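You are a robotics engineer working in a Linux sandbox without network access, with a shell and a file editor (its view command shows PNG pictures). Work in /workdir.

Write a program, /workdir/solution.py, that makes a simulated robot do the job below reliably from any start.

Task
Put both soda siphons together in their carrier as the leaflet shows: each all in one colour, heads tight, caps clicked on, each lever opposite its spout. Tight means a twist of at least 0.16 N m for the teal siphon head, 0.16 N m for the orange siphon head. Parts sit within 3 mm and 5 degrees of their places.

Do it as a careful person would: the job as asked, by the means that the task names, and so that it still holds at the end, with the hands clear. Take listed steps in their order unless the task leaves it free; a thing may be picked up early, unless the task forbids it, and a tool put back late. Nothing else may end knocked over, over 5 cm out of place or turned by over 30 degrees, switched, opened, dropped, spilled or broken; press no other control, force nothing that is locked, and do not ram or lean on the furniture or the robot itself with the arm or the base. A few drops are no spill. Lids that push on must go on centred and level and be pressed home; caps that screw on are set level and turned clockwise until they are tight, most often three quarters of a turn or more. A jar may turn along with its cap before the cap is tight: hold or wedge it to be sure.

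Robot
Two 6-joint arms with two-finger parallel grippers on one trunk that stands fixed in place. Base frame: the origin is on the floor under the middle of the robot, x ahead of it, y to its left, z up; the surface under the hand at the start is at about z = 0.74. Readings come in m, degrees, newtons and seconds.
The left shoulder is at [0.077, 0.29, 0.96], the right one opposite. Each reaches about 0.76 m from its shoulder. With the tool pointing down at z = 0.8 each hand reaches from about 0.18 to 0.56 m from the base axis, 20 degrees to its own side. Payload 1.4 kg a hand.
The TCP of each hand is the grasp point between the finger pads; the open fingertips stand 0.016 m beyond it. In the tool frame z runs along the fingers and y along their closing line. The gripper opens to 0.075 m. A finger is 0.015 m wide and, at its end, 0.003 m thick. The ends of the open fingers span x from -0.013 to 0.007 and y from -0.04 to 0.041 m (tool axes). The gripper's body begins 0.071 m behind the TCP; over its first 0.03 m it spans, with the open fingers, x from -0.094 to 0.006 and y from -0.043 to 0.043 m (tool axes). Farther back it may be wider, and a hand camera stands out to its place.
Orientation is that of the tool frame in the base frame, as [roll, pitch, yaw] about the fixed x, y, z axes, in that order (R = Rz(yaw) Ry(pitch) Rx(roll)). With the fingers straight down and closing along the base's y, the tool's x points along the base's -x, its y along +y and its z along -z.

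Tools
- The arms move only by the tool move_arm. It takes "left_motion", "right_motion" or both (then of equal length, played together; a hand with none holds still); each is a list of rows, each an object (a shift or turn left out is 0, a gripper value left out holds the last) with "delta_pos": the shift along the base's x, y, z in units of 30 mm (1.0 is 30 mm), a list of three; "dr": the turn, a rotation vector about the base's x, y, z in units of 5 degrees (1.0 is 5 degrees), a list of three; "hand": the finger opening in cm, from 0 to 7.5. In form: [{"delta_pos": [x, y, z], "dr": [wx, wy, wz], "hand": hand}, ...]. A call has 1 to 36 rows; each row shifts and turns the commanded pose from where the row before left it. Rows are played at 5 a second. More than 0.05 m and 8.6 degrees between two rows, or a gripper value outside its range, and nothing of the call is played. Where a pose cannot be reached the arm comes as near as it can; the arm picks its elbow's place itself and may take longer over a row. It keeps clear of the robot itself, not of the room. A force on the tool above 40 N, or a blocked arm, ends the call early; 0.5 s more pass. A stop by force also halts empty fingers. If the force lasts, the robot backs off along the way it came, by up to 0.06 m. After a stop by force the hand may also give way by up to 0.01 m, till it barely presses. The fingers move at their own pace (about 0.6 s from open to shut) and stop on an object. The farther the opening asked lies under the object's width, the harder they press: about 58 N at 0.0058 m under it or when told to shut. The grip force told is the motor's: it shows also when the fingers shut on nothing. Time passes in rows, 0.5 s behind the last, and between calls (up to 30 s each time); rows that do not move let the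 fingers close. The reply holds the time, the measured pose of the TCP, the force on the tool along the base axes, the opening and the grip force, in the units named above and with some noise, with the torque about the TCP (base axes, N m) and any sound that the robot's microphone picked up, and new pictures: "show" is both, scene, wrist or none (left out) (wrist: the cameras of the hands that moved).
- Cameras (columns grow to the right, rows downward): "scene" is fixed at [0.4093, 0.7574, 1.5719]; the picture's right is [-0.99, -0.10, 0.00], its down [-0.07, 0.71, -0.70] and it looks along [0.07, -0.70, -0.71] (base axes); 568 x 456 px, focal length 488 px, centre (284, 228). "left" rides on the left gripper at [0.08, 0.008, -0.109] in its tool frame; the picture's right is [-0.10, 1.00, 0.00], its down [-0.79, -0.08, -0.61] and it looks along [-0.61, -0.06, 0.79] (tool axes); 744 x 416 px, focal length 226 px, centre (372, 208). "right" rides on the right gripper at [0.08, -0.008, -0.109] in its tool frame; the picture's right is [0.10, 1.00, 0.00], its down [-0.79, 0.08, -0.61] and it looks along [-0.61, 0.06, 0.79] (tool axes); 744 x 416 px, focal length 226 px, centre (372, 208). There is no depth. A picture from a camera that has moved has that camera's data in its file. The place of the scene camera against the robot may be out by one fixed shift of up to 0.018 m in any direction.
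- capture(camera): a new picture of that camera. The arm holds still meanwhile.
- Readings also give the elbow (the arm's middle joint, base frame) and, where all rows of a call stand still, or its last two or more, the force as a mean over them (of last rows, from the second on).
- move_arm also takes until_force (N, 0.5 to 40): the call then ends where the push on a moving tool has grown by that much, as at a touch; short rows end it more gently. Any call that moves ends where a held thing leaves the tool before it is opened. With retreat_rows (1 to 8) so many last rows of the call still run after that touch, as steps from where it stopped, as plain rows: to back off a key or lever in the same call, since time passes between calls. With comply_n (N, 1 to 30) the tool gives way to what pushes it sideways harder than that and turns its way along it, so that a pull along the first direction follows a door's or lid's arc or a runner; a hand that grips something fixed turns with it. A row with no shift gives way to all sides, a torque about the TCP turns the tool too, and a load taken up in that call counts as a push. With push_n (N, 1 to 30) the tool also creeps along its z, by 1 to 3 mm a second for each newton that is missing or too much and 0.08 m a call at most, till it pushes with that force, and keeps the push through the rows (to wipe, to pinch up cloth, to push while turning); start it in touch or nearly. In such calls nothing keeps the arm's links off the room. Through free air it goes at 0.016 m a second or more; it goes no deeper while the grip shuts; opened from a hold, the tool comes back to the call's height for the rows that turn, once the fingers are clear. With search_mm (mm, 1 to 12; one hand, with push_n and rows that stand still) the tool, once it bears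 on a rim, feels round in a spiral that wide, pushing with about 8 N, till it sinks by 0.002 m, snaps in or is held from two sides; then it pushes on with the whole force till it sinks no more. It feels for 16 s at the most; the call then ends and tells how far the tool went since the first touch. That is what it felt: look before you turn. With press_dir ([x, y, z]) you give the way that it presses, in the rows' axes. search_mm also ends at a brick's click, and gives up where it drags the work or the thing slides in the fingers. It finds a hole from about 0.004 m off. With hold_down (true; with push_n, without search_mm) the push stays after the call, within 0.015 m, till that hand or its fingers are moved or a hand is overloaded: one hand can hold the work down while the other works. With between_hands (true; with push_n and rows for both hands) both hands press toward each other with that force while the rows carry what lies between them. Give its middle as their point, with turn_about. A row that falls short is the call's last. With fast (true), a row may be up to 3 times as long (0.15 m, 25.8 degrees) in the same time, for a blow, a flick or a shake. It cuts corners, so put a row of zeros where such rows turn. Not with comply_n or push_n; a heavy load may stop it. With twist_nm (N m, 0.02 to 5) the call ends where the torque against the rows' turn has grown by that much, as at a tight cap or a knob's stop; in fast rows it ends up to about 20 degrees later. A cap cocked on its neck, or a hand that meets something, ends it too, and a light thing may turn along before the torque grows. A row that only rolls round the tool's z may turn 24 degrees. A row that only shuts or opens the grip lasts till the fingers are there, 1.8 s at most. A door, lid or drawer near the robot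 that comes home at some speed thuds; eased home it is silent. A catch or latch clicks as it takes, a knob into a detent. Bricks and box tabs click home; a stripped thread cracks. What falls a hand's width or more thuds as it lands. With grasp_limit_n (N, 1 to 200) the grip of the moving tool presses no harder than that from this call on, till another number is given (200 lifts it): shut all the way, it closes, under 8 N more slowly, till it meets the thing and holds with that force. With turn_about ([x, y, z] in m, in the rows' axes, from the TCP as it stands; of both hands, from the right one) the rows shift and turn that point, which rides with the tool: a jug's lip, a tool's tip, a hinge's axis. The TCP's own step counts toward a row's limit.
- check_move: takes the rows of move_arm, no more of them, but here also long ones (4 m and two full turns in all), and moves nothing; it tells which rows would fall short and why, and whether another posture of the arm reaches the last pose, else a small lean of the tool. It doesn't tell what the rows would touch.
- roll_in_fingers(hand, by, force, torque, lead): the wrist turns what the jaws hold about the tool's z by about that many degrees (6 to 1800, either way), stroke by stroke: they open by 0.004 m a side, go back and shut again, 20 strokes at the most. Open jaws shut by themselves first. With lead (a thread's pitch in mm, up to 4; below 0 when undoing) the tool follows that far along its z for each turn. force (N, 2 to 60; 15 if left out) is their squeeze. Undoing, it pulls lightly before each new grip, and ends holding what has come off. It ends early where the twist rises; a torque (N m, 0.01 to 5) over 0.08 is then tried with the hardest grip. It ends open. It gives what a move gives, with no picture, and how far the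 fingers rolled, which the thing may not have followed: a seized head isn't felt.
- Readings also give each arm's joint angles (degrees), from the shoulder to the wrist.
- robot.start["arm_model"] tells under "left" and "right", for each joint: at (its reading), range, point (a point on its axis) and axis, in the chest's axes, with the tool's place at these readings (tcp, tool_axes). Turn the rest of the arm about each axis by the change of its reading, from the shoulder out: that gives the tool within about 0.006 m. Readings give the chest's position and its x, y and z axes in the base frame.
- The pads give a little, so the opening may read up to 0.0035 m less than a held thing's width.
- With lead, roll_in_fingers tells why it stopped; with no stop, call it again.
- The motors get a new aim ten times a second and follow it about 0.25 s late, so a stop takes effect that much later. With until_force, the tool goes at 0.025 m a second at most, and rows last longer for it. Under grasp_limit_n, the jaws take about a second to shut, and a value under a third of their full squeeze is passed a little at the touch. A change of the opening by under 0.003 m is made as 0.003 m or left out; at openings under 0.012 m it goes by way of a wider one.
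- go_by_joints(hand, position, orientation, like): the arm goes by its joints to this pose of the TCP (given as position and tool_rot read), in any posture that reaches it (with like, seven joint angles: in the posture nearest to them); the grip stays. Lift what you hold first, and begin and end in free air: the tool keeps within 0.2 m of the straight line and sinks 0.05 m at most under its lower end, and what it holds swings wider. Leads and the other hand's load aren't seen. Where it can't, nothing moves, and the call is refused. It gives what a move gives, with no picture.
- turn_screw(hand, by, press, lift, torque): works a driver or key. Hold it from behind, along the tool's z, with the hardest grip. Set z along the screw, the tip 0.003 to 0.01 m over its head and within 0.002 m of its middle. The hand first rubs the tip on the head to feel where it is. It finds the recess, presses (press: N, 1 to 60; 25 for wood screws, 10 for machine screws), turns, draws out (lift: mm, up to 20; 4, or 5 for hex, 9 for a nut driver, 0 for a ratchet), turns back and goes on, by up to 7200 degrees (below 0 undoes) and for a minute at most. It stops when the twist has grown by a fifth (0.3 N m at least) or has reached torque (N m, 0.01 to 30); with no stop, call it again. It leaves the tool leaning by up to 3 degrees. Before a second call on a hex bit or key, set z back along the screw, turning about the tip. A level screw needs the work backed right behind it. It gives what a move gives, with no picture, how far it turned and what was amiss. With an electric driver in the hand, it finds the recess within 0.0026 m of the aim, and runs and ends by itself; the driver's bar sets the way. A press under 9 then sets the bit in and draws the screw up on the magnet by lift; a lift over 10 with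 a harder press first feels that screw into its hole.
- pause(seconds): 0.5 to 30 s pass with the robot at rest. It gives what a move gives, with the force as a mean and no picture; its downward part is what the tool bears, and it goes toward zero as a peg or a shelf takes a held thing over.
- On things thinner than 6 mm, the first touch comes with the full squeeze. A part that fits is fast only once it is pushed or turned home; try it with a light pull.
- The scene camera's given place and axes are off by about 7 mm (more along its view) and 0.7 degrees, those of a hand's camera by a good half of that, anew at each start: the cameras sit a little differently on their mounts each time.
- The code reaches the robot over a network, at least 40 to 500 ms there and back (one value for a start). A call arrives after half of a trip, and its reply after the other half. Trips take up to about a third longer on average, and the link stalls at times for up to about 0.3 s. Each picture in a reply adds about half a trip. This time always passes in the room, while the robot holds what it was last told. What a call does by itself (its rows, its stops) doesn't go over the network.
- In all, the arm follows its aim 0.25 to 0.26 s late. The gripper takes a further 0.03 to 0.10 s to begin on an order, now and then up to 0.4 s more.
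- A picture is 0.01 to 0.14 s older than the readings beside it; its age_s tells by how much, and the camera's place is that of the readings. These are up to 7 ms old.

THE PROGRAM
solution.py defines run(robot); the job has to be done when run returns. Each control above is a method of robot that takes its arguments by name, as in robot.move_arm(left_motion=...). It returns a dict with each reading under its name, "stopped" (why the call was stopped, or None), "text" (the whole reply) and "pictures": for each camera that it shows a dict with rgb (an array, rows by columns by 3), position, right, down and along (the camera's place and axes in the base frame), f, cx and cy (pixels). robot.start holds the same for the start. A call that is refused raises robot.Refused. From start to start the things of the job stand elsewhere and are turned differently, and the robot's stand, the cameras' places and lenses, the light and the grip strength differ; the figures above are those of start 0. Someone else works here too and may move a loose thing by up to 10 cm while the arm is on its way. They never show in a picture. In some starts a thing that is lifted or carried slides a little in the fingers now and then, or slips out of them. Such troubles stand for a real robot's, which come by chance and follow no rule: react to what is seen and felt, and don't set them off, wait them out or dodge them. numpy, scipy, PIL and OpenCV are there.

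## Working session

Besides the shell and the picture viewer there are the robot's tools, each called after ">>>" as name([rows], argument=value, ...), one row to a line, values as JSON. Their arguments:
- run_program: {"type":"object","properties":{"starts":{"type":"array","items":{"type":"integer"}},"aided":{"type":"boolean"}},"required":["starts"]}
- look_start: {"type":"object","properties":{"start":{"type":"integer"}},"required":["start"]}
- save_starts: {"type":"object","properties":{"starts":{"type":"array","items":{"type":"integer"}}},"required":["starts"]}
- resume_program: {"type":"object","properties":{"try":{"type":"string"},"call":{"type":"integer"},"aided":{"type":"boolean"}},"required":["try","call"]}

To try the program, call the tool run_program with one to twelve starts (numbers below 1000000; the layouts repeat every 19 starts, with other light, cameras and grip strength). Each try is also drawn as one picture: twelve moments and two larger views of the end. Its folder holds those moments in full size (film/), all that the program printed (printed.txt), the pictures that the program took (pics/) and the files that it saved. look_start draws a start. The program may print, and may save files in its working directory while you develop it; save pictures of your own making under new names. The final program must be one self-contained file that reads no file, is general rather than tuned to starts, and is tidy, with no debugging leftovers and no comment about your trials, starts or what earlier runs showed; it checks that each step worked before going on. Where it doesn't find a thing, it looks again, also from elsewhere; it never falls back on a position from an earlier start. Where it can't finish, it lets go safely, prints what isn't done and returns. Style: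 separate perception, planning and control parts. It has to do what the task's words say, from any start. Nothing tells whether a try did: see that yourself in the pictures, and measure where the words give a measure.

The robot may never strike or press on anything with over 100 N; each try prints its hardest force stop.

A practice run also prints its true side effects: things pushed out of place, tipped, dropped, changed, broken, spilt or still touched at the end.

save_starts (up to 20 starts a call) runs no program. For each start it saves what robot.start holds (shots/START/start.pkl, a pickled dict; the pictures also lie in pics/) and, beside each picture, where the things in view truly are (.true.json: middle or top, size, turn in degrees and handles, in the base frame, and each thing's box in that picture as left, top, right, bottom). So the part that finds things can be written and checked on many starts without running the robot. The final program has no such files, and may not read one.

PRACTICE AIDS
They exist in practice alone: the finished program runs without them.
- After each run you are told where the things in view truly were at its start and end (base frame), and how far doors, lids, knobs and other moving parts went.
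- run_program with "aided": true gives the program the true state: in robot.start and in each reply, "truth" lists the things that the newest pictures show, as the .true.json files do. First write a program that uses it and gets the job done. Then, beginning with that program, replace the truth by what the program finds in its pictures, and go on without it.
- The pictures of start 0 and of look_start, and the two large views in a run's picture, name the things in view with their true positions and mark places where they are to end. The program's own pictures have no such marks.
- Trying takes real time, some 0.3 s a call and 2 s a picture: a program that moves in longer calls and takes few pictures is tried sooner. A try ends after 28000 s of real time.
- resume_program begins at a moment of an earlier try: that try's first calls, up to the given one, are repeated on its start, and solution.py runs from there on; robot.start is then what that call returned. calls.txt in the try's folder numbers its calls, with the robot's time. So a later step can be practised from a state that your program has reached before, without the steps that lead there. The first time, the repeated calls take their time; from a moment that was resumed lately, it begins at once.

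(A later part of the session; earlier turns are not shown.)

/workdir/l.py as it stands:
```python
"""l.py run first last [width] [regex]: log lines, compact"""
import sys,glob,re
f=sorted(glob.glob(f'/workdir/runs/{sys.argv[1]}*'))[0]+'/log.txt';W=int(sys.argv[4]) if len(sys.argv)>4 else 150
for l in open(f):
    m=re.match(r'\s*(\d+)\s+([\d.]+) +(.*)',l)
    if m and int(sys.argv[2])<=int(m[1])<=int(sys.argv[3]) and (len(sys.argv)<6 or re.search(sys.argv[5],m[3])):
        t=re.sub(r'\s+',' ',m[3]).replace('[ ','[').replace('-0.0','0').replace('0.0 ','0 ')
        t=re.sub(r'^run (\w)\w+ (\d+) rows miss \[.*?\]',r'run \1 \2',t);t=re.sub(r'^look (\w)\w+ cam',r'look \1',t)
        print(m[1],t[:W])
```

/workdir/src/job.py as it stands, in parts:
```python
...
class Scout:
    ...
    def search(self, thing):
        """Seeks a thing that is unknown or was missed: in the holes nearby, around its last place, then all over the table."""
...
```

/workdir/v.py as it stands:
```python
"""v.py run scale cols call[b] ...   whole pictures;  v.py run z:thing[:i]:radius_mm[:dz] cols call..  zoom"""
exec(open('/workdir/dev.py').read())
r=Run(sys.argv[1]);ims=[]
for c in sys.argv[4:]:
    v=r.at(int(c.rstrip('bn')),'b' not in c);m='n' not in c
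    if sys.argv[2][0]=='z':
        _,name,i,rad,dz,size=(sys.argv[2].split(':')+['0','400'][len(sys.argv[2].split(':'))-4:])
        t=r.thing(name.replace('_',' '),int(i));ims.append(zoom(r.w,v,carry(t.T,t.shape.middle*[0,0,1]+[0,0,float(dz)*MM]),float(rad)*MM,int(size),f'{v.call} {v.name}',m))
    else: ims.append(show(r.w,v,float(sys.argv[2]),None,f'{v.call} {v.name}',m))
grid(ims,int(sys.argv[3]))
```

```bash
cd /workdir && grep -n "STEP\|SETBACK" runs/037_start396/log.txt | cut -c1-200; python3 l.py 037_start396 90 250 200 | cut -c1-220 | head -190
```

```text
2:   0    0.0 STEP survey
80:  26   53.6 STEP clear_the_way
81:  26   53.6 STEP fit teal bottle
93:  43  101.6 STEP fit teal bottle
151:  88  171.0 STEP fit orange bottle
161: 101  193.3     SETBACK stopped in row 6 (left hand): the held thing left the tool; the commanded pose is now the measured one
162: 101  193.3 STEP fit orange bottle
219: 150  262.8 STEP fit red seal
256: 176  303.4 STEP fit red seal
333: 215  386.9     SETBACK the red seal is nowhere to be seen
334: 215  386.9 STEP fit red seal
427: 267  514.7     SETBACK the red seal is nowhere to be seen
428: 267  514.7 STEP fit red seal
500: 301  587.0     SETBACK the red seal is nowhere to be seen
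501: 301  587.0 STEP fit red seal
581: 347  699.1     SETBACK the red seal is nowhere to be seen
582: 347  699.1 STEP fit red seal
673: 391  810.8     SETBACK the red seal is nowhere to be seen
674: 391  810.8 STEP fit red seal
738: 424  884.6     SETBACK the red seal is nowhere to be seen
739: 424  884.6 STEP fit red seal
812: 460  966.0       SETBACK the fingers missed the red seal
813: 460  966.0 STEP leave
91 run l 21 [-0.1 0.7 -2.0 0.1 0.4 -0.1]
92 look l 1.6mm 0.16deg wcarrier:299/99 tbottle:137/99 obottle:360/99^2.0 bstand:216/99 wtube:120/99 wtube:138/99 ohead:66/99 tcap:110/99 ocap:32/99 rseal:33/99^1.0 rseal:88/99 bpin:134/98
92 trim 0 calls [0.8 -1.4 0.1 0.2 0.1 0.1] -> [0.8 -1.4 0.1 0.2 0.1 0.1] True
93 run l 6 [0.3 0.1 0.5 0 0.2 -0.2]
94 look l 1.0mm 0.18deg wcarrier:246/98 tbottle:47/88^1.0 obottle:355/99 bstand:211/99 wtube:114/99^1.1 wtube:138/99 ohead:45/99^1.4 tcap:160/99 rseal:144/99 bpin:135/98
97 trim 3 calls [-0.6 -0.1 -5.4 0.1 -0.2 0.2] -> [0.8 0.4 0.5 0.2 -1.4 0.4] True
98 fingers (0, 40) 29.5
99 TEXT ['stopped in row 6 (left hand): the held thing left the tool; the commanded pose is now the measured one']
101 SETBACK stopped in row 6 (left hand): the held thing left the tool; the commanded pose is now the measured one
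101 STEP fit orange bottle
101 recover 
103 fingers (np.float64(0.0476),) 47.5
104 run l 2 [-1.4 0.7 -1.7 0.2 0.3 0.0]
104 search orange bottle
105 look s 0.6mm 0.01deg wcarrier:235/99 tbottle:106/98 tcap:38/99 ocap:32/99 rseal:42/99 bpin:34/99
106 look l 0.8mm 0.06deg wcarrier:469/76 tbottle:184/88 bstand:213/99 wtube:120/99 wtube:136/99 ohead:65/99 tcap:115/99 ocap:32/99 rseal:96/99 bpin:129/99 MISSED:red seal
107 look r 0.2mm 0.05deg wcarrier:312/99 tbottle:327/87 tcap:155/99 rseal:33/65 rseal:126/99 MISSED:red seal
107 find orange bottle ['0.57/0', '0.51/90', '0.50/90', '0.48/90'] [0.39 0.18 0.74]
107 trial 0.73 [0. 0. 1.]
107 trial 0.09 [0.5 -0.87 0. ]
107 trial 0.12 [0.26 -0.97 0. ]
107 trial 0.16 [-0.26 0.97 0. ]
107 take orange bottle left lean 52 at [0.39 0.18 0.74] q [-21. -5. 151. -19. 3. 5.]
110 run l 3 [-1.5 1.9 -2.8 0.3 0.9 0.1]
111 look l 0.3mm 0.08deg wcarrier:293/99 tbottle:155/99 obottle:355/99 bstand:210/99 wtube:118/99 wtube:136/99 ohead:62/99^1.1 tcap:156/99 ocap:32/99 rseal:40/99 rseal:140/99 bpin:123/98 MISSED:red seal
111 trim 0 calls [2.1 -1.7 2.7 -0.4 -0.9 0] -> [2.1 -1.7 2.7 -0.4 -0.9 0] True
112 run l 6 [-0.8 2.0 -1.3 0.1 0.1 0.1]
113 look l 1.1mm 0.16deg wcarrier:237/99^1.7 tbottle:60/99^1.7 obottle:346/99^1.2 bstand:203/99^2.0 wtube:116/99^2.1 wtube:136/99^1.9 ohead:37/99^2.3 tcap:147/99^1.5 rseal:140/99^1.4 bpin:128/98^1.6 MISSE
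115 trim 2 calls [1.0 -1.3 -4.0 -0.1 -0.1 0.0] -> [0.7 -0.3 -0.6 0.3 -0.5 0.0] True
116 fingers (0, 40) 29.3
117 run l 7 [-4.3 0.2 -5.9 0.5 1.0 -0.2]
118 look l 0.8mm 0.14deg wcarrier:225/98^1.6 obottle:278/99 bstand:206/99^1.4 wtube:117/99^1.5 wtube:135/99^1.4 ohead:57/99^1.8 tcap:150/99^1.0 ocap:30/99^1.7 rseal:142/99^1.2 bpin:118/98^1.1 MISSED:red s
120 park right
121 run r 30 [-2.1 1.0 -3.1 0.8 0.3 -0.1]
122 run l 28 [-2.4 1.1 -7.7 0.6 0.9 -0.2]
123 look l 1.3mm 0.26deg wcarrier:60/99^2.0 tbottle:382/99^2.6 obottle:285/99 bstand:205/99^1.6 wtube:116/97^1.4 wtube:308/98^1.4 ohead:209/98^1.9 ocap:79/99^1.7 MISSED:red seal
123 watch right
123 watching False from [-415.82 -335.26 321.2 ]
123 line_up left q [-33. 49. 57. 21. 0. 3.]
124 run l 2 [-3.0 0 -6.6 0.6 0.8 0]
125 look l 0.6mm 0.07deg wcarrier:115/99 tbottle:396/98 obottle:273/99 bstand:240/99 wtube:111/98 wtube:306/98 ohead:191/98 ocap:79/99 MISSED:red seal
126 look s 0.4mm 0.01deg wcarrier:204/98 tbottle:82/98 obottle:66/99 bstand:60/99 wtube:63/96 ohead:34/97 tcap:38/99 rseal:42/99 rseal:40/99 bpin:34/99 MISSED:red seal
126 OFFSET [-5.0 0.5 38.2 0.3 0.8 0] +- [0.6 0.4 0.2 0.2 0.4 0.2]
127 trim 1 calls [4.7 -1.8 6.8 -0.5 -0.7 0.0] -> [-0.3 1.3 2.0 0 0.4 -0.1] True
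128 run l 3 [-0.7 0.1 -1.3 0.2 0.1 0.0]
128 enter 
135 trim 7 calls [-2.1 -1.5 0.6 0.3 -0.1 0.0] -> [-0.2 -0.4 0.6 0.5 0 0.2] True
136 look l 1.0mm 0.13deg wcarrier:100/99^1.2 tbottle:402/97^1.1 obottle:268/99 bstand:222/99^1.4 wtube:122/99^1.5 wtube:325/98^1.4 ohead:209/98^1.7 ocap:102/99^1.5 MISSED:red seal
137 look s 0.4mm 0.01deg wcarrier:209/99 tbottle:90/99 obottle:50/99 bstand:60/99 wtube:63/96 ohead:38/96 tcap:38/99 rseal:42/99 rseal:40/99 bpin:34/99 MISSED:red seal
137 OFFSET [1.3 0.8 37.0 0.5 0.1 0] +- [0.6 0.4 0.2 0.2 0.3 0.1]
143 look l 1.6mm 0.09deg wcarrier:166/99^1.6 tbottle:417/97^1.6 obottle:268/99 bstand:269/99^1.8 wtube:117/99^1.8 wtube:313/99^1.7 ohead:189/99^2.0 ocap:94/99^1.8 MISSED:red seal
144 look s 0.2mm 0.01deg wcarrier:189/99 tbottle:93/98 obottle:54/99 bstand:58/99 wtube:60/97 ohead:30/97 tcap:38/99 rseal:42/99 rseal:40/99 bpin:34/99 MISSED:red seal
144 OFFSET [-2.5 2.0 28.0 0.7 0.8 0] +- [0.6 0.4 0.2 0.2 0.4 0.1]
144 entered [-2.5 2.0 28.0 0.7 0.8 0]
144 push_home 
145 run l 7 [0.3 -0.8 0.9 0.1 -0.2 -0.2]
146 look l 0.4mm 0.07deg wcarrier:291/99 tbottle:324/99 obottle:251/99 bstand:405/99 wtube:92/99 wtube:287/99 ohead:186/99 ocap:95/99 MISSED:red seal
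146 home [0.5 0 0.7 0.2 0 0]
147 fingers (0.0453,) 45.4
148 run l 5 [-0.1 -0.2 -0.8 0 0 -0.1]
148 confirm 
148 shows_in orange bottle in wood carrier
149 look l 1.1mm 0.16deg wcarrier:62/99^1.3 tbottle:373/98^1.2 obottle:385/99^1.6 bstand:205/99^1.2 wtube:130/99^1.1 wtube:330/98^1.0 ohead:209/99^1.3 ocap:101/99^1.2 MISSED:red seal
150 look s 0.3mm 0.01deg wcarrier:209/99 tbottle:104/99 obottle:70/99 bstand:62/99 wtube:64/96 ohead:39/98 tcap:39/99 rseal:42/99 rseal:40/99 bpin:34/99 MISSED:red seal
150 shows True
150 confirmed True [0.4 0.3 0.6 0 -0.1 0] []
150 STEP fit red seal
150 search red seal
151 look s 0.2mm 0.01deg wcarrier:209/99 tbottle:106/99 obottle:75/99 bstand:62/99 wtube:64/97 ohead:39/98 tcap:39/99 rseal:42/99 rseal:40/99 bpin:34/99 MISSED:red seal
152 look l 0.1mm 0.01deg wcarrier:60/99 tbottle:370/98 obottle:402/99 bstand:205/99 wtube:130/99 wtube:330/98 ohead:209/98 ocap:101/99 MISSED:red seal
153 look r 0.6mm 0.18deg wcarrier:132/97^1.4 bstand:162/99 wtube:152/97 wtube:180/97 ohead:128/99 ocap:84/99 MISSED:red seal
153 find red seal ['0.42/0'] [0.55 0.19 0.74]
153 look_closer [0.55 0.19 0.75] [0. 0. 1.]
153 watch left
154 run l 21 [-7.5 2.9 -7.4 0.4 1.6 0.4]
154 watching True from [-113.46 1.03 152.39]
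155 look l 1.8mm 0.11deg wcarrier:684/98^2.3 tbottle:162/99^2.2 obottle:352/98^2.2
155 watch left
155 watching True from [-112.95 0.11 153.85]
156 look l 0.3mm 0.03deg wcarrier:684/98 tbottle:168/98 obottle:352/99
156 find red seal ['0.74/180', '0.74/0', '0.74/90', '0.73/90', '0.73/90', '0.72/90', '0.72/90', '0.67/90', '0.66/90', '0.63/90'] [0.55 0.19 0.75]
156 trial 0.33 [0. 0. -1.]
156 trial 0.77 [0. 0. 1.]
156 trial 0.24 [-0.87 0.5 0. ]
156 trial 0.32 [0.87 0.5 0. ]
156 trial 0.32 [0.97 -0.26 0. ]
156 trial 0.34 [1. 0. 0.]
156 trial 0.34 [0.97 0.26 0. ]
156 trial 0.28 [-0.5 0.87 0. ]
156 trial 0.29 [0.26 -0.97 0. ]
156 trial 0.23 [-0.26 0.97 0. ]
156 closer True [0.55 0.19 0.75] [0. 0. 1.]
156 take red seal left lean 45 at [0.55 0.19 0.74] q [-11. 41. 114. -22. -4. -2.]
159 run l 20 [-1.9 -0.3 -1.5 0.2 0.3 -0.2]
160 look l 0.9mm 0.11deg wcarrier:576/99 tbottle:82/99 obottle:165/99 bstand:150/99 wtube:119/99 ohead:154/99^1.0 rseal:162/99^1.3
162 trim 2 calls [3.3 -1.8 2.7 -0.3 -0.5 0.1] -> [-1.0 -0.5 -1.8 0.3 0.7 -0.1] True
163 run l 5 [-1.8 1.8 -1.6 -0.1 0.3 0.1]
164 look l 0.9mm 0.11deg wcarrier:325/98 tbottle:59/99 obottle:176/99^1.0 bstand:158/99^1.1 wtube:86/99^1.2 ohead:132/97^1.1 rseal:168/99
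168 trim 4 calls [2.2 -1.1 -2.9 0.1 -0.3 -0.1] -> [0.2 -0.7 -0.3 -0.1 0.3 0.3] True
169 fingers (0, 1.5) 23.8
170 run l 5 [-2.9 0.5 -2.7 0.1 0.7 -0.1]
171 look l 0.7mm 0.09deg wcarrier:549/99 tbottle:93/99 obottle:168/99 bstand:153/99 wtube:147/99 ohead:155/99 rseal:133/96
174 TEXT ['heard: thud', 'stopped in row 9 (left hand): the held thing left the tool; the commanded pose is now the measured one']
176 STEP fit red seal
176 recover 
178 fingers (np.float64(0.043),) 43.4
178 search red seal
178 shows_in red seal in teal bottle
178 watch left
179 run l 10 [0.4 -0.2 -2.5 0 0.4 -0.1]
179 watching True from [-206.09 -44.38 106.35]
180 look l 1.2mm 0.10deg wcarrier:81/77^1.7 tbottle:174/99^1.6 obottle:288/99^1.5 ocap:34/99^1.7 MISSED:red seal
180 watch left
181 run l 5 [-1.1 -0.5 -2.7 0.2 0.3 -0.1]
181 watching True from [-166.97 -34.84 84.01]
182 look l 1.0mm 0.08deg wcarrier:78/99^1.3 tbottle:188/99^1.3 obottle:336/99^1.2 MISSED:red seal
182 shows False
183 look s 0.1mm 0.00deg wcarrier:209/98 tbottle:106/99 obottle:64/99 bstand:78/99 wtube:30/99 ohead:76/99 tcap:39/99 rseal:40/99 bpin:30/99 bpin:34/99
184 look l 0.1mm 0.02deg wcarrier:78/99 tbottle:258/99 obottle:336/99
185 look r 0.6mm 0.10deg wcarrier:128/97^1.7 bstand:153/99^1.5 wtube:152/96^1.4 wtube:183/98^1.4 ohead:127/99^1.6 ocap:88/99^1.7
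185 find red seal ['0.15/90', '0.15/90', '0.14/90', '0.10/90'] [0.65 0.15 0.75]
185 watch left
186 run l 13 [-1.5 0.1 -4.9 0.3 1.1 0.1]
186 watching True from [-149.9 166.96 112.18]
187 look l 1.0mm 0.09deg wcarrier:147/99^1.3 tbottle:206/99^1.2 obottle:165/99^1.3 bstand:160/99^1.4 wtube:70/99^1.4 wtube:112/98^1.4 thead:154/99^1.4 ohead:106/99^1.6 bpin:39/99^1.3
187 find red seal ['0.15/90', '0.15/90', '0.14/90', '0.10/90'] [0.65 0.15 0.75]
187 watch left
188 run l 7 [-3.6 -2.7 -3.8 -0.1 0.4 -0.1]
188 watching True from [-163.48 175.05 196.84]
189 look l 1.3mm 0.08deg wcarrier:402/96^1.4 tbottle:93/99^1.4 obottle:54/99^1.5 bstand:150/99^1.6 wtube:90/99^1.6 wtube:114/99^1.6 thead:140/99^1.6 ohead:57/99^1.7 tcap:126/99^1.3 rseal:154/99^1.2 bpin:9
189 find red seal [] None
189 watch left
190 run l 9 [0.5 -0.3 -2.0 0 0.4 -0.1]
190 watching True from [-203.98 89.49 113.19]
191 look l 0.5mm 0.14deg wcarrier:104/99^1.4 tbottle:216/99^1.3 obottle:208/99^1.4 bstand:258/99^1.7 wtube:88/98^1.7 wtube:164/99^1.6 ohead:154/99^2.1 ocap:46/99^1.8
191 find red seal [] None
191 watch left
192 run l 4 [0.2 -0.4 -2.5 0.2 0.2 0.1]
192 watching True from [-217.75 45.85 111.47]
193 look l 0.4mm 0.06deg wcarrier:46/99 tbottle:206/99 obottle:215/99 bstand:88/99 wtube:129/98 wtube:188/99 ohead:202/98^1.0 ocap:78/99
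193 find red seal [] None
194 run l 5 [-0.6 -1.0 -4.4 0.3 0.6 -0.1]
195 look l 0.6mm 0.09deg wcarrier:439/98 tbottle:189/99 obottle:203/99 bstand:317/99 wtube:152/98 wtube:177/99 ohead:161/98 ocap:63/99
195 find red seal [] None
196 run l 17 [-0.2 -0.7 -0.5 0.1 0 0]
197 look l 0.5mm 0.05deg wcarrier:374/98 tbottle:107/99
197 find red seal [] None
197 park left
198 run l 11 [0.2 -0.2 -0.5 -0.2 0.2 0.1]
199 run r 17 [-1.7 0.9 -4.6 -0.2 0.9 -0.4]
200 look r 0.5mm 0.23deg wcarrier:148/95^1.9 bstand:174/99^1.5 wtube:102/96^1.4 wtube:98/98^1.3 thead:194/98 ohead:89/97^1.8 ocap:27/99^1.9 bpin:33/99^1.4
200 find red seal [] None
201 run r 19 [-1.7 0.9 -3.1 -0.2 0.9 -0.4]
202 look r 1.7mm 0.12deg wcarrier:375/96^1.1 tbottle:46/85^1.3 obottle:133/96^1.2 bstand:147/99^1.1 wtube:122/98^1.2 wtube:126/97^1.2 ohead:77/98 tcap:84/99^1.5 ocap:69/98 rseal:68/99^1.4
202 find red seal [] None
203 run r 18 [-1.1 1.6 -5.3 0.8 0.3 0.2]
204 look r 0.9mm 0.07deg wcarrier:56/99 bstand:161/99 wtube:148/99 wtube:132/98 ohead:102/98 ocap:66/99
204 find red seal [] None
205 run r 10 [-2.7 1.0 -3.6 0.4 -0.5 -0.1]
206 look r 0.9mm 0.11deg bstand:218/99^1.3 wtube:156/99^1.3 wtube:179/97^1.3 thead:137/99^1.3 ohead:163/98^1.4 ocap:56/87^1.4
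206 find red seal [] None
206 park right
207 run r 13 [-1.3 0.7 -2.7 0.4 0.2 0.0]
208 run l 16 [-0.5 0.3 -2.0 0.4 0.4 0.0]
209 look l 0.5mm 0.06deg wcarrier:252/97 tbottle:103/99
209 find red seal [] None
210 run l 18 [1.3 0.2 -0.8 -0.1 0 0.1]
211 look l 0.4mm 0.13deg wcarrier:399/96^1.2 tbottle:208/99^1.1 obottle:157/99^1.1 bstand:123/98^1.0 wtube:34/98 thead:139/98 tcap:103/99 ocap:45/99^1.2 rseal:33/99^1.0 bpin:78/99 bpin:68/99
211 find red seal ['0.26/90', '0.23/90', '0.22/90', '0.22/90', '0.21/180', '0.20/0'] [0.63 0.13 0.75]
211 look_closer [0.63 0.14 0.75] [09 1. 02]
211 watch left
212 run l 12 [0.9 0.7 -0.1 0 0.1 0.0]
212 watching True from [-247.35 -109.21 137.93]
213 look l 0.5mm 0.04deg wcarrier:762/98 tbottle:207/99 obottle:217/99 bstand:428/99 wtube:219/99 wtube:277/99 ohead:156/99 ocap:88/99
213 watch left
214 run l 17 [-0.2 1.2 -1.5 0.1 0.1 0.2]
214 watching True from [-181.57 0.84 151.06]
215 look l 1.5mm 0.04deg wcarrier:421/99^1.6 tbottle:565/99^1.5
215 find red seal ['0.20/90', '0.18/90', '0.17/90', '0.16/90', '0.14/180', '0.13/0'] [0.66 0.13 0.75]
215 closer False [0.63 0.14 0.75] [09 1. 02]
215 SETBACK the red seal is nowhere to be seen
215 STEP fit red seal
215 recover 
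216 search red seal
217 look s 0.1mm 0.00deg wcarrier:163/97 bstand:72/98 tcap:39/99 rseal:40/99 bpin:34/99
218 look l 0.1mm 0.01deg wcarrier:416/99 tbottle:565/99
219 look r 0.3mm 0.09deg wcarrier:128/96^1.1 bstand:159/99 wtube:152/97 wtube:183/97 ohead:129/99 ocap:87/99
219 find red seal ['0.07/90', '0.04/90'] [0.66 0.15 0.75]
219 watch left
220 run l 8 [-1.0 0.7 -0.7 -0.1 0.3 -0.2]
```

```bash
cd /workdir && cat > t98.py <<'E'
import glob,re
for d in sorted(glob.glob('runs/0[23][0-9]_start*')):
    try: L=open(d+'/log.txt').read().split('\n')
    except: continue
    part=None
    for i,l in enumerate(L):
        m=re.search(r' take (\w+ \w+) (\w+) lean (\d+) at \[(.*?)\]',l)
        if m: part=m.group(1);at=m.group(4);mk='take_anyhow' in L[i-1];ti=i
        if 'TEXT' in l and 'left the tool' in l:
            nxt=next((x[12:].strip()[:90] for x in L[i+1:] if ' take ' in x or 'nowhere' in x or 'shows True' in x),'')
            ctx=[x[12:].split()[0] for x in L[ti+1:i]][-4:]
            print(d[5:],l.split()[0],part,'MK' if mk else '',at,'|',re.search(r'row \d+',l).group(0),'thud' in l,ctx,'->',nxt)
E
python3 t98.py; python3 v.py 037_start396 0.8 2 183n 189n 211n 215n
```

```text
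026_start21 208 red seal   0.28 -0.05  0.74 | row 2 False ['trim', 'look', 'look', 'OFFSET'] -> take white tube right lean 52 at [ 0.44 -0.24  0.75] q [  8.  -4. 145. -16.   2.  -0.]
026_start29 74 orange bottle  0.57 0.14 0.74 | row 7 False ['run', 'look', 'trim', 'fingers'] -> take orange bottle right lean 60 at [0.57 0.14 0.74] q [40. 56. 65. -3.  5.  2.]
026_start29 126 red seal  0.59 0.27 0.74 | row 17 True ['trim', 'fingers', 'run', 'look'] -> 
026_start31 438 orange head   0.69 -0.31  0.76 | row 8 False ['run', 'look', 'trim', 'fingers'] -> 
027_start48 728 orange head   0.37 -0.24  0.76 | row 9 False ['trim', 'fingers', 'run', 'look'] -> take orange head right lean 90 at [ 0.48 -0.21  0.77] q [23. 52. 81. 49. -9. 73.]
029_start38 33 teal bottle  0.46 0.41 0.74 | row 7 False ['run', 'look', 'trim', 'fingers'] -> take teal bottle left lean 52 at [0.47 0.41 0.74] q [ 15.  11. 134. -20.  -1.   2.]
029_start44 416 orange head   0.45 -0.54  0.76 | row 6 False ['trim', 'fingers', 'run', 'look'] -> take orange head right lean 75 at [ 0.5  -0.52  0.76] q [-10.  63.  65.  39. -27.  52.]
029_start49 755 orange cap   0.54 -0.32  0.74 | row 1 False ['fingers', 'run', 'look', 'set_down'] -> take orange cap right lean 180 at [ 0.34 -0.04  0.77] q [ 52.  40. 102.  35.  -1.  83.]
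029_start52 772 orange cap   0.75 -0.52  0.74 | row 1 False ['trim', 'run', 'look', 'trim'] -> take orange cap right lean 60 at [ 0.75 -0.54  0.74] q [-20.  84.  35.  -0.  -6. -44.]
029_start54 182 white tube   0.52 -0.21  0.75 | row 8 False ['run', 'look', 'trim', 'fingers'] -> take white tube right lean 98 at [ 0.43 -0.25  0.74] q [20. 51. 83. 39. 10. 48.]
032_start32 36 orange head MK  0.77 -0.18  0.76 | row 8 False ['trim', 'look', 'trim', 'fingers'] -> take orange head right lean 68 at [ 0.78 -0.17  0.74] q [ 9. 82. 36. -5.  2. -3.]
032_start71 50 orange cap MK  0.75 -0.53  0.74 | row 7 False ['look', 'trim', 'fingers', 'fingers'] -> take orange cap right lean 59 at [ 0.75 -0.53  0.74] q [-19.  83.  35.   2.  10.  32.]
032_start71 78 orange cap MK  0.75 -0.53  0.74 | row 8 False ['look', 'trim', 'fingers', 'fingers'] -> take orange cap right lean 55 at [ 0.74 -0.53  0.74] q [-19.  82.  36.   5.   3.   2.]
033_start109 903 orange cap MK  0.76 -0.52  0.74 | row 1 False ['look', 'trim', 'look', 'trim'] -> take orange cap right lean 66 at [ 0.78 -0.53  0.74] q [-16.  83.  44. -14.   6.  49.]
034_start200 113 red seal  0.58 0.27 0.74 | row 8 False ['run', 'look', 'trim', 'fingers'] -> take red seal left lean 52 at [0.58 0.27 0.74] q [ -4.  45. 112. -29.   3.   3.]
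034_start203 120 red seal  0.53 0.38 0.74 | row 14 True ['trim', 'fingers', 'run', 'look'] -> take red seal left lean 54 at [0.76 0.23 0.74] q [-5. 81. 37.  7. -5. -5.]
034_start206 301 teal head   0.33 -0.39  0.76 | row 7 False ['run', 'look', 'trim', 'fingers'] -> take teal head right lean 90 at [ 0.33 -0.37  0.76] q [ -7.  25. 129.  31. -10. -19.]
034_start208 214 red seal   0.49 -0.15  0.74 | row 9 True ['trim', 'fingers', 'run', 'look'] -> take red seal right lean 8 at [ 0.47 -0.23  0.74] q [ 8. 52. 79. 45.  3.  3.]
036_start211 121 red seal MK  0.28 -0.05  0.74 | row 8 False ['run', 'look', 'trim', 'fingers'] -> take red seal right lean 90 at [ 0.28 -0.04  0.75] q [ 50.  41. 100.  36.   1.  -6.]
037_start393 73 orange bottle  0.72 0.21 0.74 | row 8 False ['trim', 'look', 'trim', 'fingers'] -> take orange bottle left lean 60 at [0.73 0.21 0.74] q [-9. 59. 60.  0.  6.  5.]
037_start395 166 red seal   0.33 -0.1   0.74 | row 23 True ['run', 'look', 'park', 'run'] -> take red seal right lean 38 at [ 0.46 -0.18  0.74] q [ 13.  31. 127. -14.  13.  11.]
037_start396 41 teal bottle  0.51 0.42 0.74 | row 7 False ['trim', 'fingers', 'run', 'look'] -> take teal bottle left lean 83 at [0.56 0.34 0.78] q [-19.  66.  56.  38.  24. -48.]
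037_start396 99 orange bottle  0.4  0.18 0.74 | row 6 False ['run', 'look', 'trim', 'fingers'] -> take orange bottle left lean 52 at [0.39 0.18 0.74] q [-21.  -5. 151. -19.   3.   5.]
037_start396 174 red seal  0.55 0.19 0.74 | row 9 True ['trim', 'fingers', 'run', 'look'] -> SETBACK the red seal is nowhere to be seen
037_start397 36 teal bottle  0.53 0.21 0.74 | row 6 False ['run', 'look', 'trim', 'fingers'] -> take teal bottle left lean 52 at [0.52 0.21 0.74] q [-11.  19. 123. -15.  -2.  -2.]
037_start397 294 teal head   0.33 -0.21  0.76 | row 7 False ['run', 'look', 'park', 'run'] -> take teal head right lean 90 at [ 0.3  -0.19  0.76] q [ 44.  38. 110.  56.   1.  83.]
```

View /workdir/v/a.png

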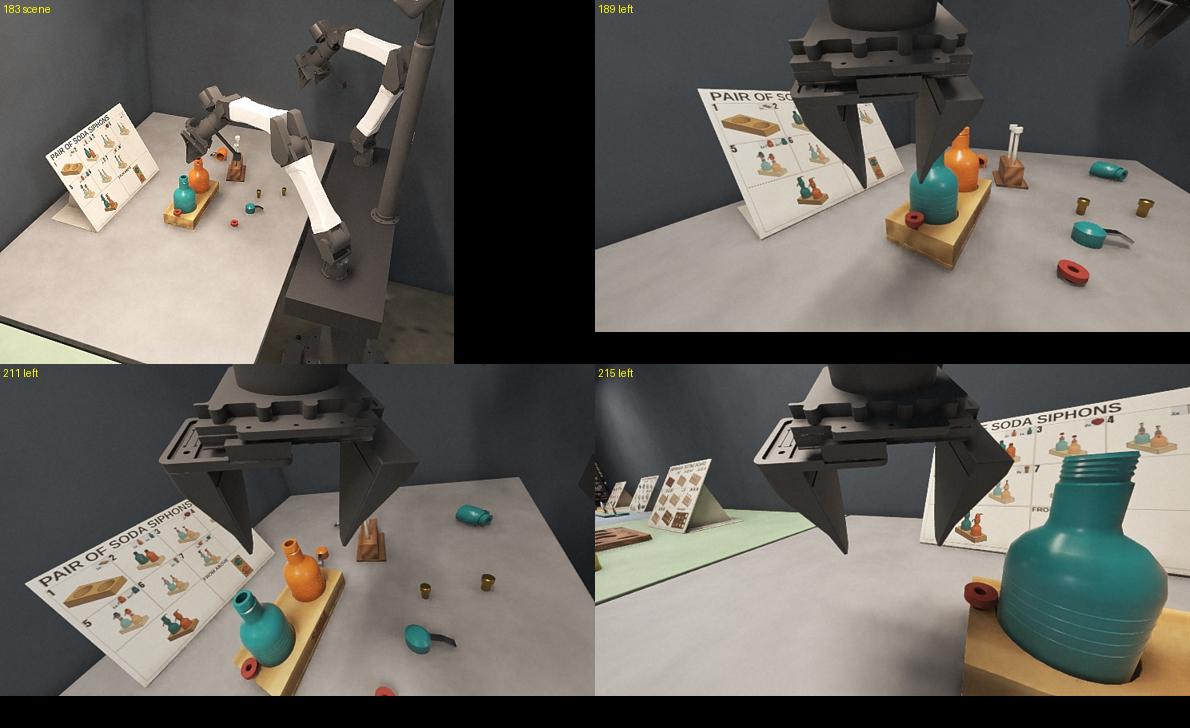

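```bash
cd /workdir && for s in 380 386 388 391 392 393 394 395 397 398; do echo == $s; grep -h "SETBACK\|TEXT\|RESPUN.*cap\|confirmed\|rake \|take_anyhow" runs/037_start$s/log.txt | grep -v "heard: snap'\]" | cut -c1-150 | awk '{$2="";print}' | tr '\n' ';' | sed 's/ True / T /g; s/\[\]//g; s/confirmed/c/g' | fold -w 230; echo; done
```

```text
== 380
64  c T [ 0.7 -0.3 0.2 -0.1 0.0 0.0] ;101  c T [-1.1 -0.2 0.3 0.2 0.2 -0.0] ;135  c T [-0.0 0.1 -0.3 -0.0 0.3 0.0] ;175  c T [-0.3 -0.3 0.1 0.1 0.1 -0.0] ;231  c T [ 0.0 0.3 -0.0 -0.1 -0.3 -0.0] ;281  c T [-0.1 -0.0 -0.5 -0.0 -0.3
 -0.0] ;341  c T [ 0.1 0.1 -0.5 -0.1 -0.1 -0.0] ;555  c T [ 0.4 0.3 0.5 -0.4 0.2 0.0] ;759  c T [-0.3 -0.0 -0.3 0.2 0.0 -0.0] ;799  c T [ 0.3 -0.3 -0.6 0.1 -0.3 0.0] ;802  RESPUN teal cap -0.5 now 175.1 T ;831  RESPUN teal cap 0.5
 now -179.3 False ;833  RESPUN teal cap -0.4 now -179.7 T ;855  RESPUN teal cap -0.0 now -89.4 False ;861  RESPUN teal cap -0.0 now -89.5 False ;866  RESPUN teal cap -0.0 now -89.6 False ;872  RESPUN teal cap -0.0 now -89.6 False 
;879  c T [-0.0 0.2 -0.0 -0.1 -0.0 0.2] ;879  RESPUN teal cap -0.3 now -89.7 False ;882  RESPUN orange cap -12.3 now 95.0 T ;886  SETBACK the orange cap isn't where it was;897  RESPUN orange cap -0.3 now 96.1 T ;927  RESPUN orange
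 cap -0.1 now -120.2 False ;929  RESPUN orange cap -0.0 now -120.3 T ;949  RESPUN orange cap 0.0 now -90.3 False ;955  RESPUN orange cap 0.0 now -90.8 False ;960  RESPUN orange cap -0.0 now -90.8 False ;967  c T [-0.0 0.0 -0.4 0.2
 0.0 0.0] ;967  RESPUN orange cap -0.8 now -91.3 False ;
== 386
64  c T [ 0.0 0.6 0.9 -0.2 0.1 0.0] ;99  c T [-0.8 -0.6 0.2 -0.1 0.1 0.0] ;136  c T [-0.1 -0.1 -0.1 -0.1 -0.1 -0.0] ;176  c T [-0.4 0.1 -0.0 -0.0 0.1 0.0] ;215  c T [ 0.1 0.1 -0.2 -0.1 -0.0 -0.0] ;254  c T [-0.0 -0.1 -0.7 0.0 -0.0
 0.0] ;310  c T [-0.4 0.6 0.4 0.0 -0.1 0.0] ;567  c T [-0.3 1.1 0.1 0.5 0.3 -0.0] ;830  c T [ 0.1 0.1 -0.4 0.0 0.1 -0.0] ;887  c T [-0.2 0.1 -0.8 -0.0 -0.1 -0.0] ;890  RESPUN teal cap -0.3 now -82.2 T ;911  RESPUN teal cap -0.0 no
w -91.4 False ;924  RESPUN teal cap -0.0 now -89.8 False ;928  RESPUN teal cap -0.0 now -89.8 False ;935  c T [ 0.2 0.1 -0.1 0.1 -0.0 0.4] ;935  RESPUN teal cap -0.5 now -90.3 False ;938  RESPUN orange cap 0.1 now 171.5 T ;964  RE
SPUN orange cap 0.0 now -89.1 False ;971  RESPUN orange cap 0.0 now -90.2 False ;976  RESPUN orange cap 0.0 now -90.2 False ;983  c T [-0.1 0.1 -0.2 -0.0 -0.0 0.5] ;983  RESPUN orange cap -0.3 now -90.0 T ;
== 388
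59  c T [-0.8 -0.3 -0.0 -0.2 0.3 0.0] ;94  c T [ 0.5 0.4 0.2 -0.0 -0.0 -0.0] ;131  c T [-0.4 -0.0 -0.1 -0.1 0.1 0.0] ;169  c T [ 0.2 0.1 0.0 0.2 0.0 -0.0] ;221  c T [ 0.2 0.0 -0.4 0.1 0.1 -0.0] ;267  c T [ 0.1 0.2 -0.2 0.1 -0.2 0.
0] ;311  c T [ 1.7 -0.3 -0.2 -1.3 -0.6 -0.0] ;508  take_anyhow orange head;591  c T [ 0.1 0.0 -0.1 -0.2 -0.1 -0.0] ;795  c T [-0.0 0.3 0.0 0.2 0.2 -0.0] ;836  c T [ 0.3 -0.4 -0.4 -0.2 -0.0 -0.0] ;839  RESPUN teal cap 0.3 now -112.
2 T ;865  RESPUN teal cap 0.1 now -119.3 T ;891  RESPUN teal cap -0.0 now -90.2 False ;904  RESPUN teal cap -0.0 now -90.8 False ;907  RESPUN teal cap -0.0 now -91.3 False ;912  RESPUN teal cap -0.0 now -91.3 False ;919  c T [ 0.1
 -0.1 0.1 -0.1 0.0 -0.0] ;919  RESPUN teal cap -0.7 now -91.9 False ;922  RESPUN orange cap -14.1 now 67.0 T ;955  RESPUN orange cap -0.1 now -179.7 T ;978  RESPUN orange cap 0.0 now -89.9 False ;985  RESPUN orange cap 0.0 now -90
.2 False ;990  RESPUN orange cap 0.0 now -90.4 False ;993  RESPUN orange cap 0.0 now -90.1 False ;998  RESPUN orange cap 0.0 now -90.0 False ;1005  c T [ 0.1 -0.1 -0.1 -0.1 0.1 0.2] ;1005  RESPUN orange cap 0.1 now -90.0 False ;
== 391
64  c T [ 0.6 -0.3 0.3 -0.4 0.2 0.0] ;104  c T [ 0.2 -0.8 0.1 -0.1 0.3 0.0] ;145  c T [ 0.0 -0.0 -0.3 -0.2 -0.1 -0.0] ;181  c T [-0.4 0.0 -0.0 -0.0 -0.1 -0.0] ;219  c T [-0.1 0.1 0.1 0.1 0.2 -0.0] ;274  c T [ 0.1 -0.1 0.2 0.5 0.5 
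-0.0] ;309  c T [-0.0 0.6 0.5 0.5 0.1 -0.0] ;490  c T [-0.8 0.1 -1.2 0.8 -0.3 0.0] ;751  c T [-0.2 0.1 -0.4 -0.2 0.1 0.0] ;797  c T [ 0.1 -0.2 -0.4 0.1 0.2 -0.0] ;800  RESPUN teal cap -0.2 now 34.2 T ;825  RESPUN teal cap 0.0 now 
-30.4 False ;827  RESPUN teal cap 0.0 now -30.3 T ;849  RESPUN teal cap -0.0 now -89.6 False ;856  RESPUN teal cap -0.0 now -88.9 False ;861  RESPUN teal cap -0.0 now -88.9 False ;868  c T [ 0.0 -0.0 -0.1 0.0 -0.0 -0.1] ;868  RESP
UN teal cap -0.0 now -88.9 False ;871  RESPUN orange cap -0.2 now 65.7 T ;905  RESPUN orange cap -0.1 now 29.5 T ;928  RESPUN orange cap 0.0 now -89.0 False ;939  RESPUN orange cap -0.0 now -89.4 False ;942  RESPUN orange cap -0.0
 now -89.6 False ;946  RESPUN orange cap -0.0 now -89.6 False ;953  c T [-0.1 -0.1 -0.3 -0.2 -0.2 -0.1] ;953  RESPUN orange cap 0.1 now -89.4 T ;
== 392
62  c T [ 0.2 0.2 0.5 0.2 -0.2 0.0] ;104  c T [ 1.1 0.6 -0.2 -0.2 0.1 0.0] ;108  SETBACK the red seal isn't where it was;162  c T [-0.4 -0.2 -0.1 0.1 0.1 -0.0] ;201  c T [ 0.2 -0.4 0.1 -0.0 -0.0 -0.0] ;242  c T [-0.0 -0.0 0.0 0.4 
-0.3 0.0] ;289  c T [ 0.0 -0.1 0.2 0.3 -0.1 0.0] ;329  c T [ 0.3 0.7 0.0 -0.5 -0.2 -0.0] ;544  c T [-0.3 0.5 0.3 -0.4 -0.7 -0.0] ;740  c T [ 0.6 -0.1 -0.1 0.3 0.5 -0.0] ;777  c T [ 0.1 0.2 -0.3 -0.4 0.2 0.0] ;780  RESPUN teal cap 
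-0.2 now 38.1 T ;805  RESPUN teal cap -0.5 now -121.3 T ;825  RESPUN teal cap 0.0 now -91.0 False ;830  RESPUN teal cap 0.0 now -90.4 False ;834  RESPUN teal cap 0.0 now -90.4 False ;841  c T [ 0.1 -0.0 0.2 -0.1 -0.0 0.2] ;841  RE
SPUN teal cap -0.4 now -90.7 False ;844  RESPUN orange cap -0.5 now 9.1 False ;846  RESPUN orange cap 0.1 now 9.3 T ;873  RESPUN orange cap 0.5 now -59.8 T ;895  RESPUN orange cap 0.0 now -90.4 False ;905  RESPUN orange cap 0.0 no
w -89.7 False ;911  RESPUN orange cap 0.0 now -90.0 False ;915  RESPUN orange cap 0.0 now -90.0 False ;919  RESPUN orange cap 0.0 now -89.9 False ;926  c T [-0.4 -0.1 -0.3 -0.1 -0.0 -0.1] ;926  RESPUN orange cap 1.0 now -89.1 Fals
e ;
== 393
62  c T [ 1.2 0.1 0.4 -0.0 -0.0 -0.0] ;73  TEXT ['stopped in row 8 (left hand): the held thing left the tool; the commanded pose is now the measured one'];75  SETBACK stopped in row 8 (left hand): the held thing left the tool; the
 commanded pose is now the measured one;129  c T [ 0.5 -0.9 -0.0 -0.2 0.1 0.0] ;165  c T [-0.0 -0.4 -0.2 -0.1 0.1 0.0] ;197  c T [-0.4 -0.1 0.0 -0.0 0.0 0.0] ;244  c T [-0.2 0.1 0.0 -0.0 -0.5 -0.0] ;290  c T [ 0.2 0.1 -0.3 -0.2 0.
4 0.0] ;329  c T [-0.1 -0.3 -0.1 -0.5 0.1 0.0] ;566  c T [ 0.1 -0.4 0.3 -0.2 -0.3 -0.0] ;733  c T [-0.0 -0.6 -0.2 0.5 -0.1 0.0] ;770  c T [ 0.6 -0.4 -0.8 -0.2 -0.2 -0.0] ;773  RESPUN teal cap 11.3 now -81.4 T ;793  RESPUN teal cap
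 0.0 now -90.4 False ;808  RESPUN teal cap 0.0 now -90.4 False ;812  RESPUN teal cap 0.0 now -90.4 False ;819  c T [-0.1 -0.0 -0.1 -0.0 -0.1 0.4] ;819  RESPUN teal cap 0.6 now -89.7 False ;822  RESPUN orange cap -13.5 now 87.7 T ;
826  SETBACK the orange cap isn't where it was;838  RESPUN orange cap -0.2 now 76.1 T ;866  RESPUN orange cap 0.0 now -149.4 T ;884  RESPUN orange cap -0.0 now -89.9 False ;894  RESPUN orange cap -0.0 now -90.1 False ;898  RESPUN 
orange cap -0.0 now -90.7 False ;905  RESPUN orange cap -0.0 now -90.7 False ;912  c T [ 0.1 -0.1 -0.2 0.0 -0.0 -0.3] ;912  RESPUN orange cap -0.3 now -91.1 False ;
== 394
26  take_anyhow orange cap;26  rake orange cap at [ 0.75 -0.52 0.75] [-0.6 -0.8 0. ];113  c T [-0.8 -0.5 0.4 -0.4 0.3 0.0] ;172  c T [ 0.7 -0.3 0.1 -0.1 0.0 0.0] ;207  c T [-0.1 0.0 -0.1 -0.0 0.1 0.0] ;250  c T [-0.4 0.1 -0.6 -0.1
 0.1 0.0] ;291  c T [-0.2 0.1 0.4 -0.3 -0.2 -0.0] ;334  c T [-0.0 0.2 -0.2 0.1 -0.0 0.0] ;404  c T [-0.1 -0.0 0.2 0.6 -0.5 0.0] ;582  c T [ 0.0 -0.1 -0.2 -0.3 0.0 0.0] ;767  c T [ 0.5 -0.2 -0.6 0.0 0.1 -0.0] ;818  c T [ 0.5 -0.1 -
0.6 -0.1 -0.1 -0.0] ;821  RESPUN teal cap -18.0 now -171.3 T ;844  RESPUN teal cap 0.0 now -90.6 False ;850  RESPUN teal cap 0.0 now -90.3 False ;853  RESPUN teal cap 0.0 now -90.3 False ;860  RESPUN teal cap 0.0 now -90.3 False ;
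867  c T [-0.2 -0.0 0.1 0.1 0.1 0.3] ;867  RESPUN teal cap 0.4 now -90.1 False ;870  RESPUN orange cap 4.2 now -72.3 False ;872  RESPUN orange cap 0.2 now -72.1 T ;892  RESPUN orange cap -0.0 now -91.0 False ;901  RESPUN orange ca
p -0.0 now -91.8 False ;906  RESPUN orange cap -0.0 now -91.8 False ;913  c T [-0.1 0.0 -0.1 -0.1 0.0 0.0] ;913  RESPUN orange cap 0.8 now -91.0 False ;
== 395
75  c T [ 0.8 -0.4 0.2 -0.1 -0.1 -0.0] ;113  c T [ 0.3 -1.0 0.2 -0.4 0.1 0.0] ;151  c T [-0.4 0.1 -0.2 0.1 0.1 -0.0] ;166  TEXT ['heard: thud', 'stopped in row 23 (right hand): the held thing left the tool; the commanded pose is n
ow the measured one'];214  c T [-0.2 -0.1 -0.2 -0.0 -0.0 -0.0] ;253  c T [-0.1 -0.1 0.0 0.3 -0.1 0.0] ;298  c T [-0.1 -0.2 -0.5 -0.1 -0.1 -0.0] ;347  c T [-0.3 0.6 0.0 -0.1 0.2 0.0] ;558  c T [ 0.3 0.7 0.4 -0.3 -0.1 -0.0] ;755  c 
T [ 0.7 0.6 -0.4 -0.4 0.6 0.0] ;797  c T [ 0.2 0.2 -0.4 -0.2 0.2 0.0] ;800  RESPUN teal cap 0.6 now 104.2 T ;828  RESPUN teal cap -0.3 now -119.6 T ;847  RESPUN teal cap 0.0 now -91.1 False ;852  RESPUN teal cap -0.0 now -90.4 Fal
se ;855  RESPUN teal cap 0.0 now -90.1 False ;860  RESPUN teal cap 0.0 now -90.1 False ;867  c T [-0.0 0.1 -0.3 -0.1 -0.0 0.2] ;867  RESPUN teal cap 0.0 now -90.3 False ;870  RESPUN orange cap 13.1 now -42.5 False ;872  RESPUN ora
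nge cap -0.2 now -42.6 T ;893  RESPUN orange cap 0.0 now -89.9 False ;900  RESPUN orange cap 0.0 now -90.3 False ;904  RESPUN orange cap 0.0 now -89.9 False ;908  RESPUN orange cap 0.0 now -90.0 False ;912  RESPUN orange cap 0.0 n
ow -90.1 False ;919  c T [-0.1 -0.0 -0.3 -0.1 0.1 -0.1] ;919  RESPUN orange cap -1.2 now -91.6 False ;
== 397
36  TEXT ['stopped in row 6 (left hand): the held thing left the tool; the commanded pose is now the measured one'];38  SETBACK stopped in row 6 (left hand): the held thing left the tool; the commanded pose is now the measured one
;82  c T [ 1.2 -0.4 0.1 -0.1 -0.2 -0.0] ;121  c T [ 0.8 -0.5 0.5 -0.1 -0.0 -0.0] ;159  c T [-0.1 0.2 -0.4 -0.1 0.1 0.0] ;197  c T [-0.4 -0.1 0.0 -0.2 -0.0 -0.0] ;241  c T [-0.0 0.1 -0.2 0.5 0.3 -0.0] ;279  c T [-0.1 0.0 -0.5 -0.2 
-0.2 -0.0] ;294  TEXT ['stopped in row 7 (right hand): the held thing left the tool; the commanded pose is now the measured one'];339  c T [-0.1 -0.6 0.5 -0.0 -0.1 -0.0] ;537  c T [ 0.4 0.8 -0.1 0.3 -0.3 0.0] ;718  c T [ 0.4 0.5 -
0.7 0.0 0.0 -0.0] ;722  TEXT ["right hand out of reach, approached as far as the arm can: row 28 (row 28: the arm would meet the robot's body; short by 0.;724  SETBACK the right hand can't reach there;794  c T [-0.4 -0.1 -0.7 -0.0
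 -0.1 -0.0] ;797  RESPUN teal cap -0.2 now -59.9 T ;801  SETBACK the teal cap isn't where it was;812  RESPUN teal cap 0.1 now -53.4 T ;833  RESPUN teal cap -0.0 now -87.6 False ;838  RESPUN teal cap -0.0 now -87.1 False ;841  RESP
UN teal cap -0.0 now -86.9 False ;846  RESPUN teal cap -0.0 now -86.9 False ;853  c T [-0.0 0.1 -0.3 0.3 -0.0 0.5] ;853  RESPUN teal cap -1.0 now -88.0 False ;856  RESPUN orange cap -0.4 now -127.7 T ;876  RESPUN orange cap 0.0 no
w -93.2 False ;885  RESPUN orange cap -0.0 now -93.1 False ;891  RESPUN orange cap 0.0 now -92.8 False ;895  RESPUN orange cap 0.0 now -92.8 False ;902  c T [-0.2 -0.1 -0.5 -0.0 -0.1 -0.1] ;902  RESPUN orange cap -0.3 now -93.2 Fa
lse ;
== 398
26  take_anyhow brass pin;108  c T [ 0.9 0.5 0.3 0.1 -0.0 0.0] ;197  c T [ 1.4 -0.6 0.1 -0.3 -0.3 -0.0] ;235  c T [-0.5 -0.3 -0.2 0.0 0.0 -0.0] ;269  c T [-0.3 0.2 -0.0 0.1 0.0 -0.0] ;315  c T [-0.1 0.1 -0.1 -0.4 -0.1 -0.0] ;358  
c T [ 0.3 0.2 -0.4 -0.0 0.3 0.0] ;395  c T [ 1.0 0.8 0.4 1.2 -0.1 0.0] ;591  c T [ 0.2 -0.1 -0.3 -0.2 -0.0 -0.0] ;778  c T [ 0.3 0.1 -0.2 -0.0 0.6 0.0] ;815  c T [ 0.2 0.1 -0.2 -0.1 0.4 0.0] ;818  RESPUN teal cap -0.6 now 31.4 T ;
846  RESPUN teal cap -0.4 now -59.8 False ;848  RESPUN teal cap -0.1 now -59.9 False ;850  RESPUN teal cap 0.0 now -59.8 False ;870  RESPUN teal cap 0.0 now -90.3 False ;874  RESPUN teal cap -0.0 now -88.8 False ;878  RESPUN teal 
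cap 0.0 now -88.8 False ;885  c T [ 0.0 0.1 -0.3 0.1 0.0 0.7] ;885  RESPUN teal cap 0.8 now -88.3 False ;888  RESPUN orange cap -16.4 now -178.5 False ;890  RESPUN orange cap -0.2 now -178.7 False ;892  RESPUN orange cap -0.0 now 
-178.7 False ;896  SETBACK the orange cap isn't where it was;907  RESPUN orange cap -0.0 now -155.0 T ;926  RESPUN orange cap -0.0 now -88.8 False ;933  RESPUN orange cap -0.0 now -87.9 False ;938  RESPUN orange cap -0.0 now -87.9
 False ;945  c T [-0.1 -0.2 -0.4 -0.1 0.0 0.6] ;945  RESPUN orange cap -0.2 now -88.2 False ;
```

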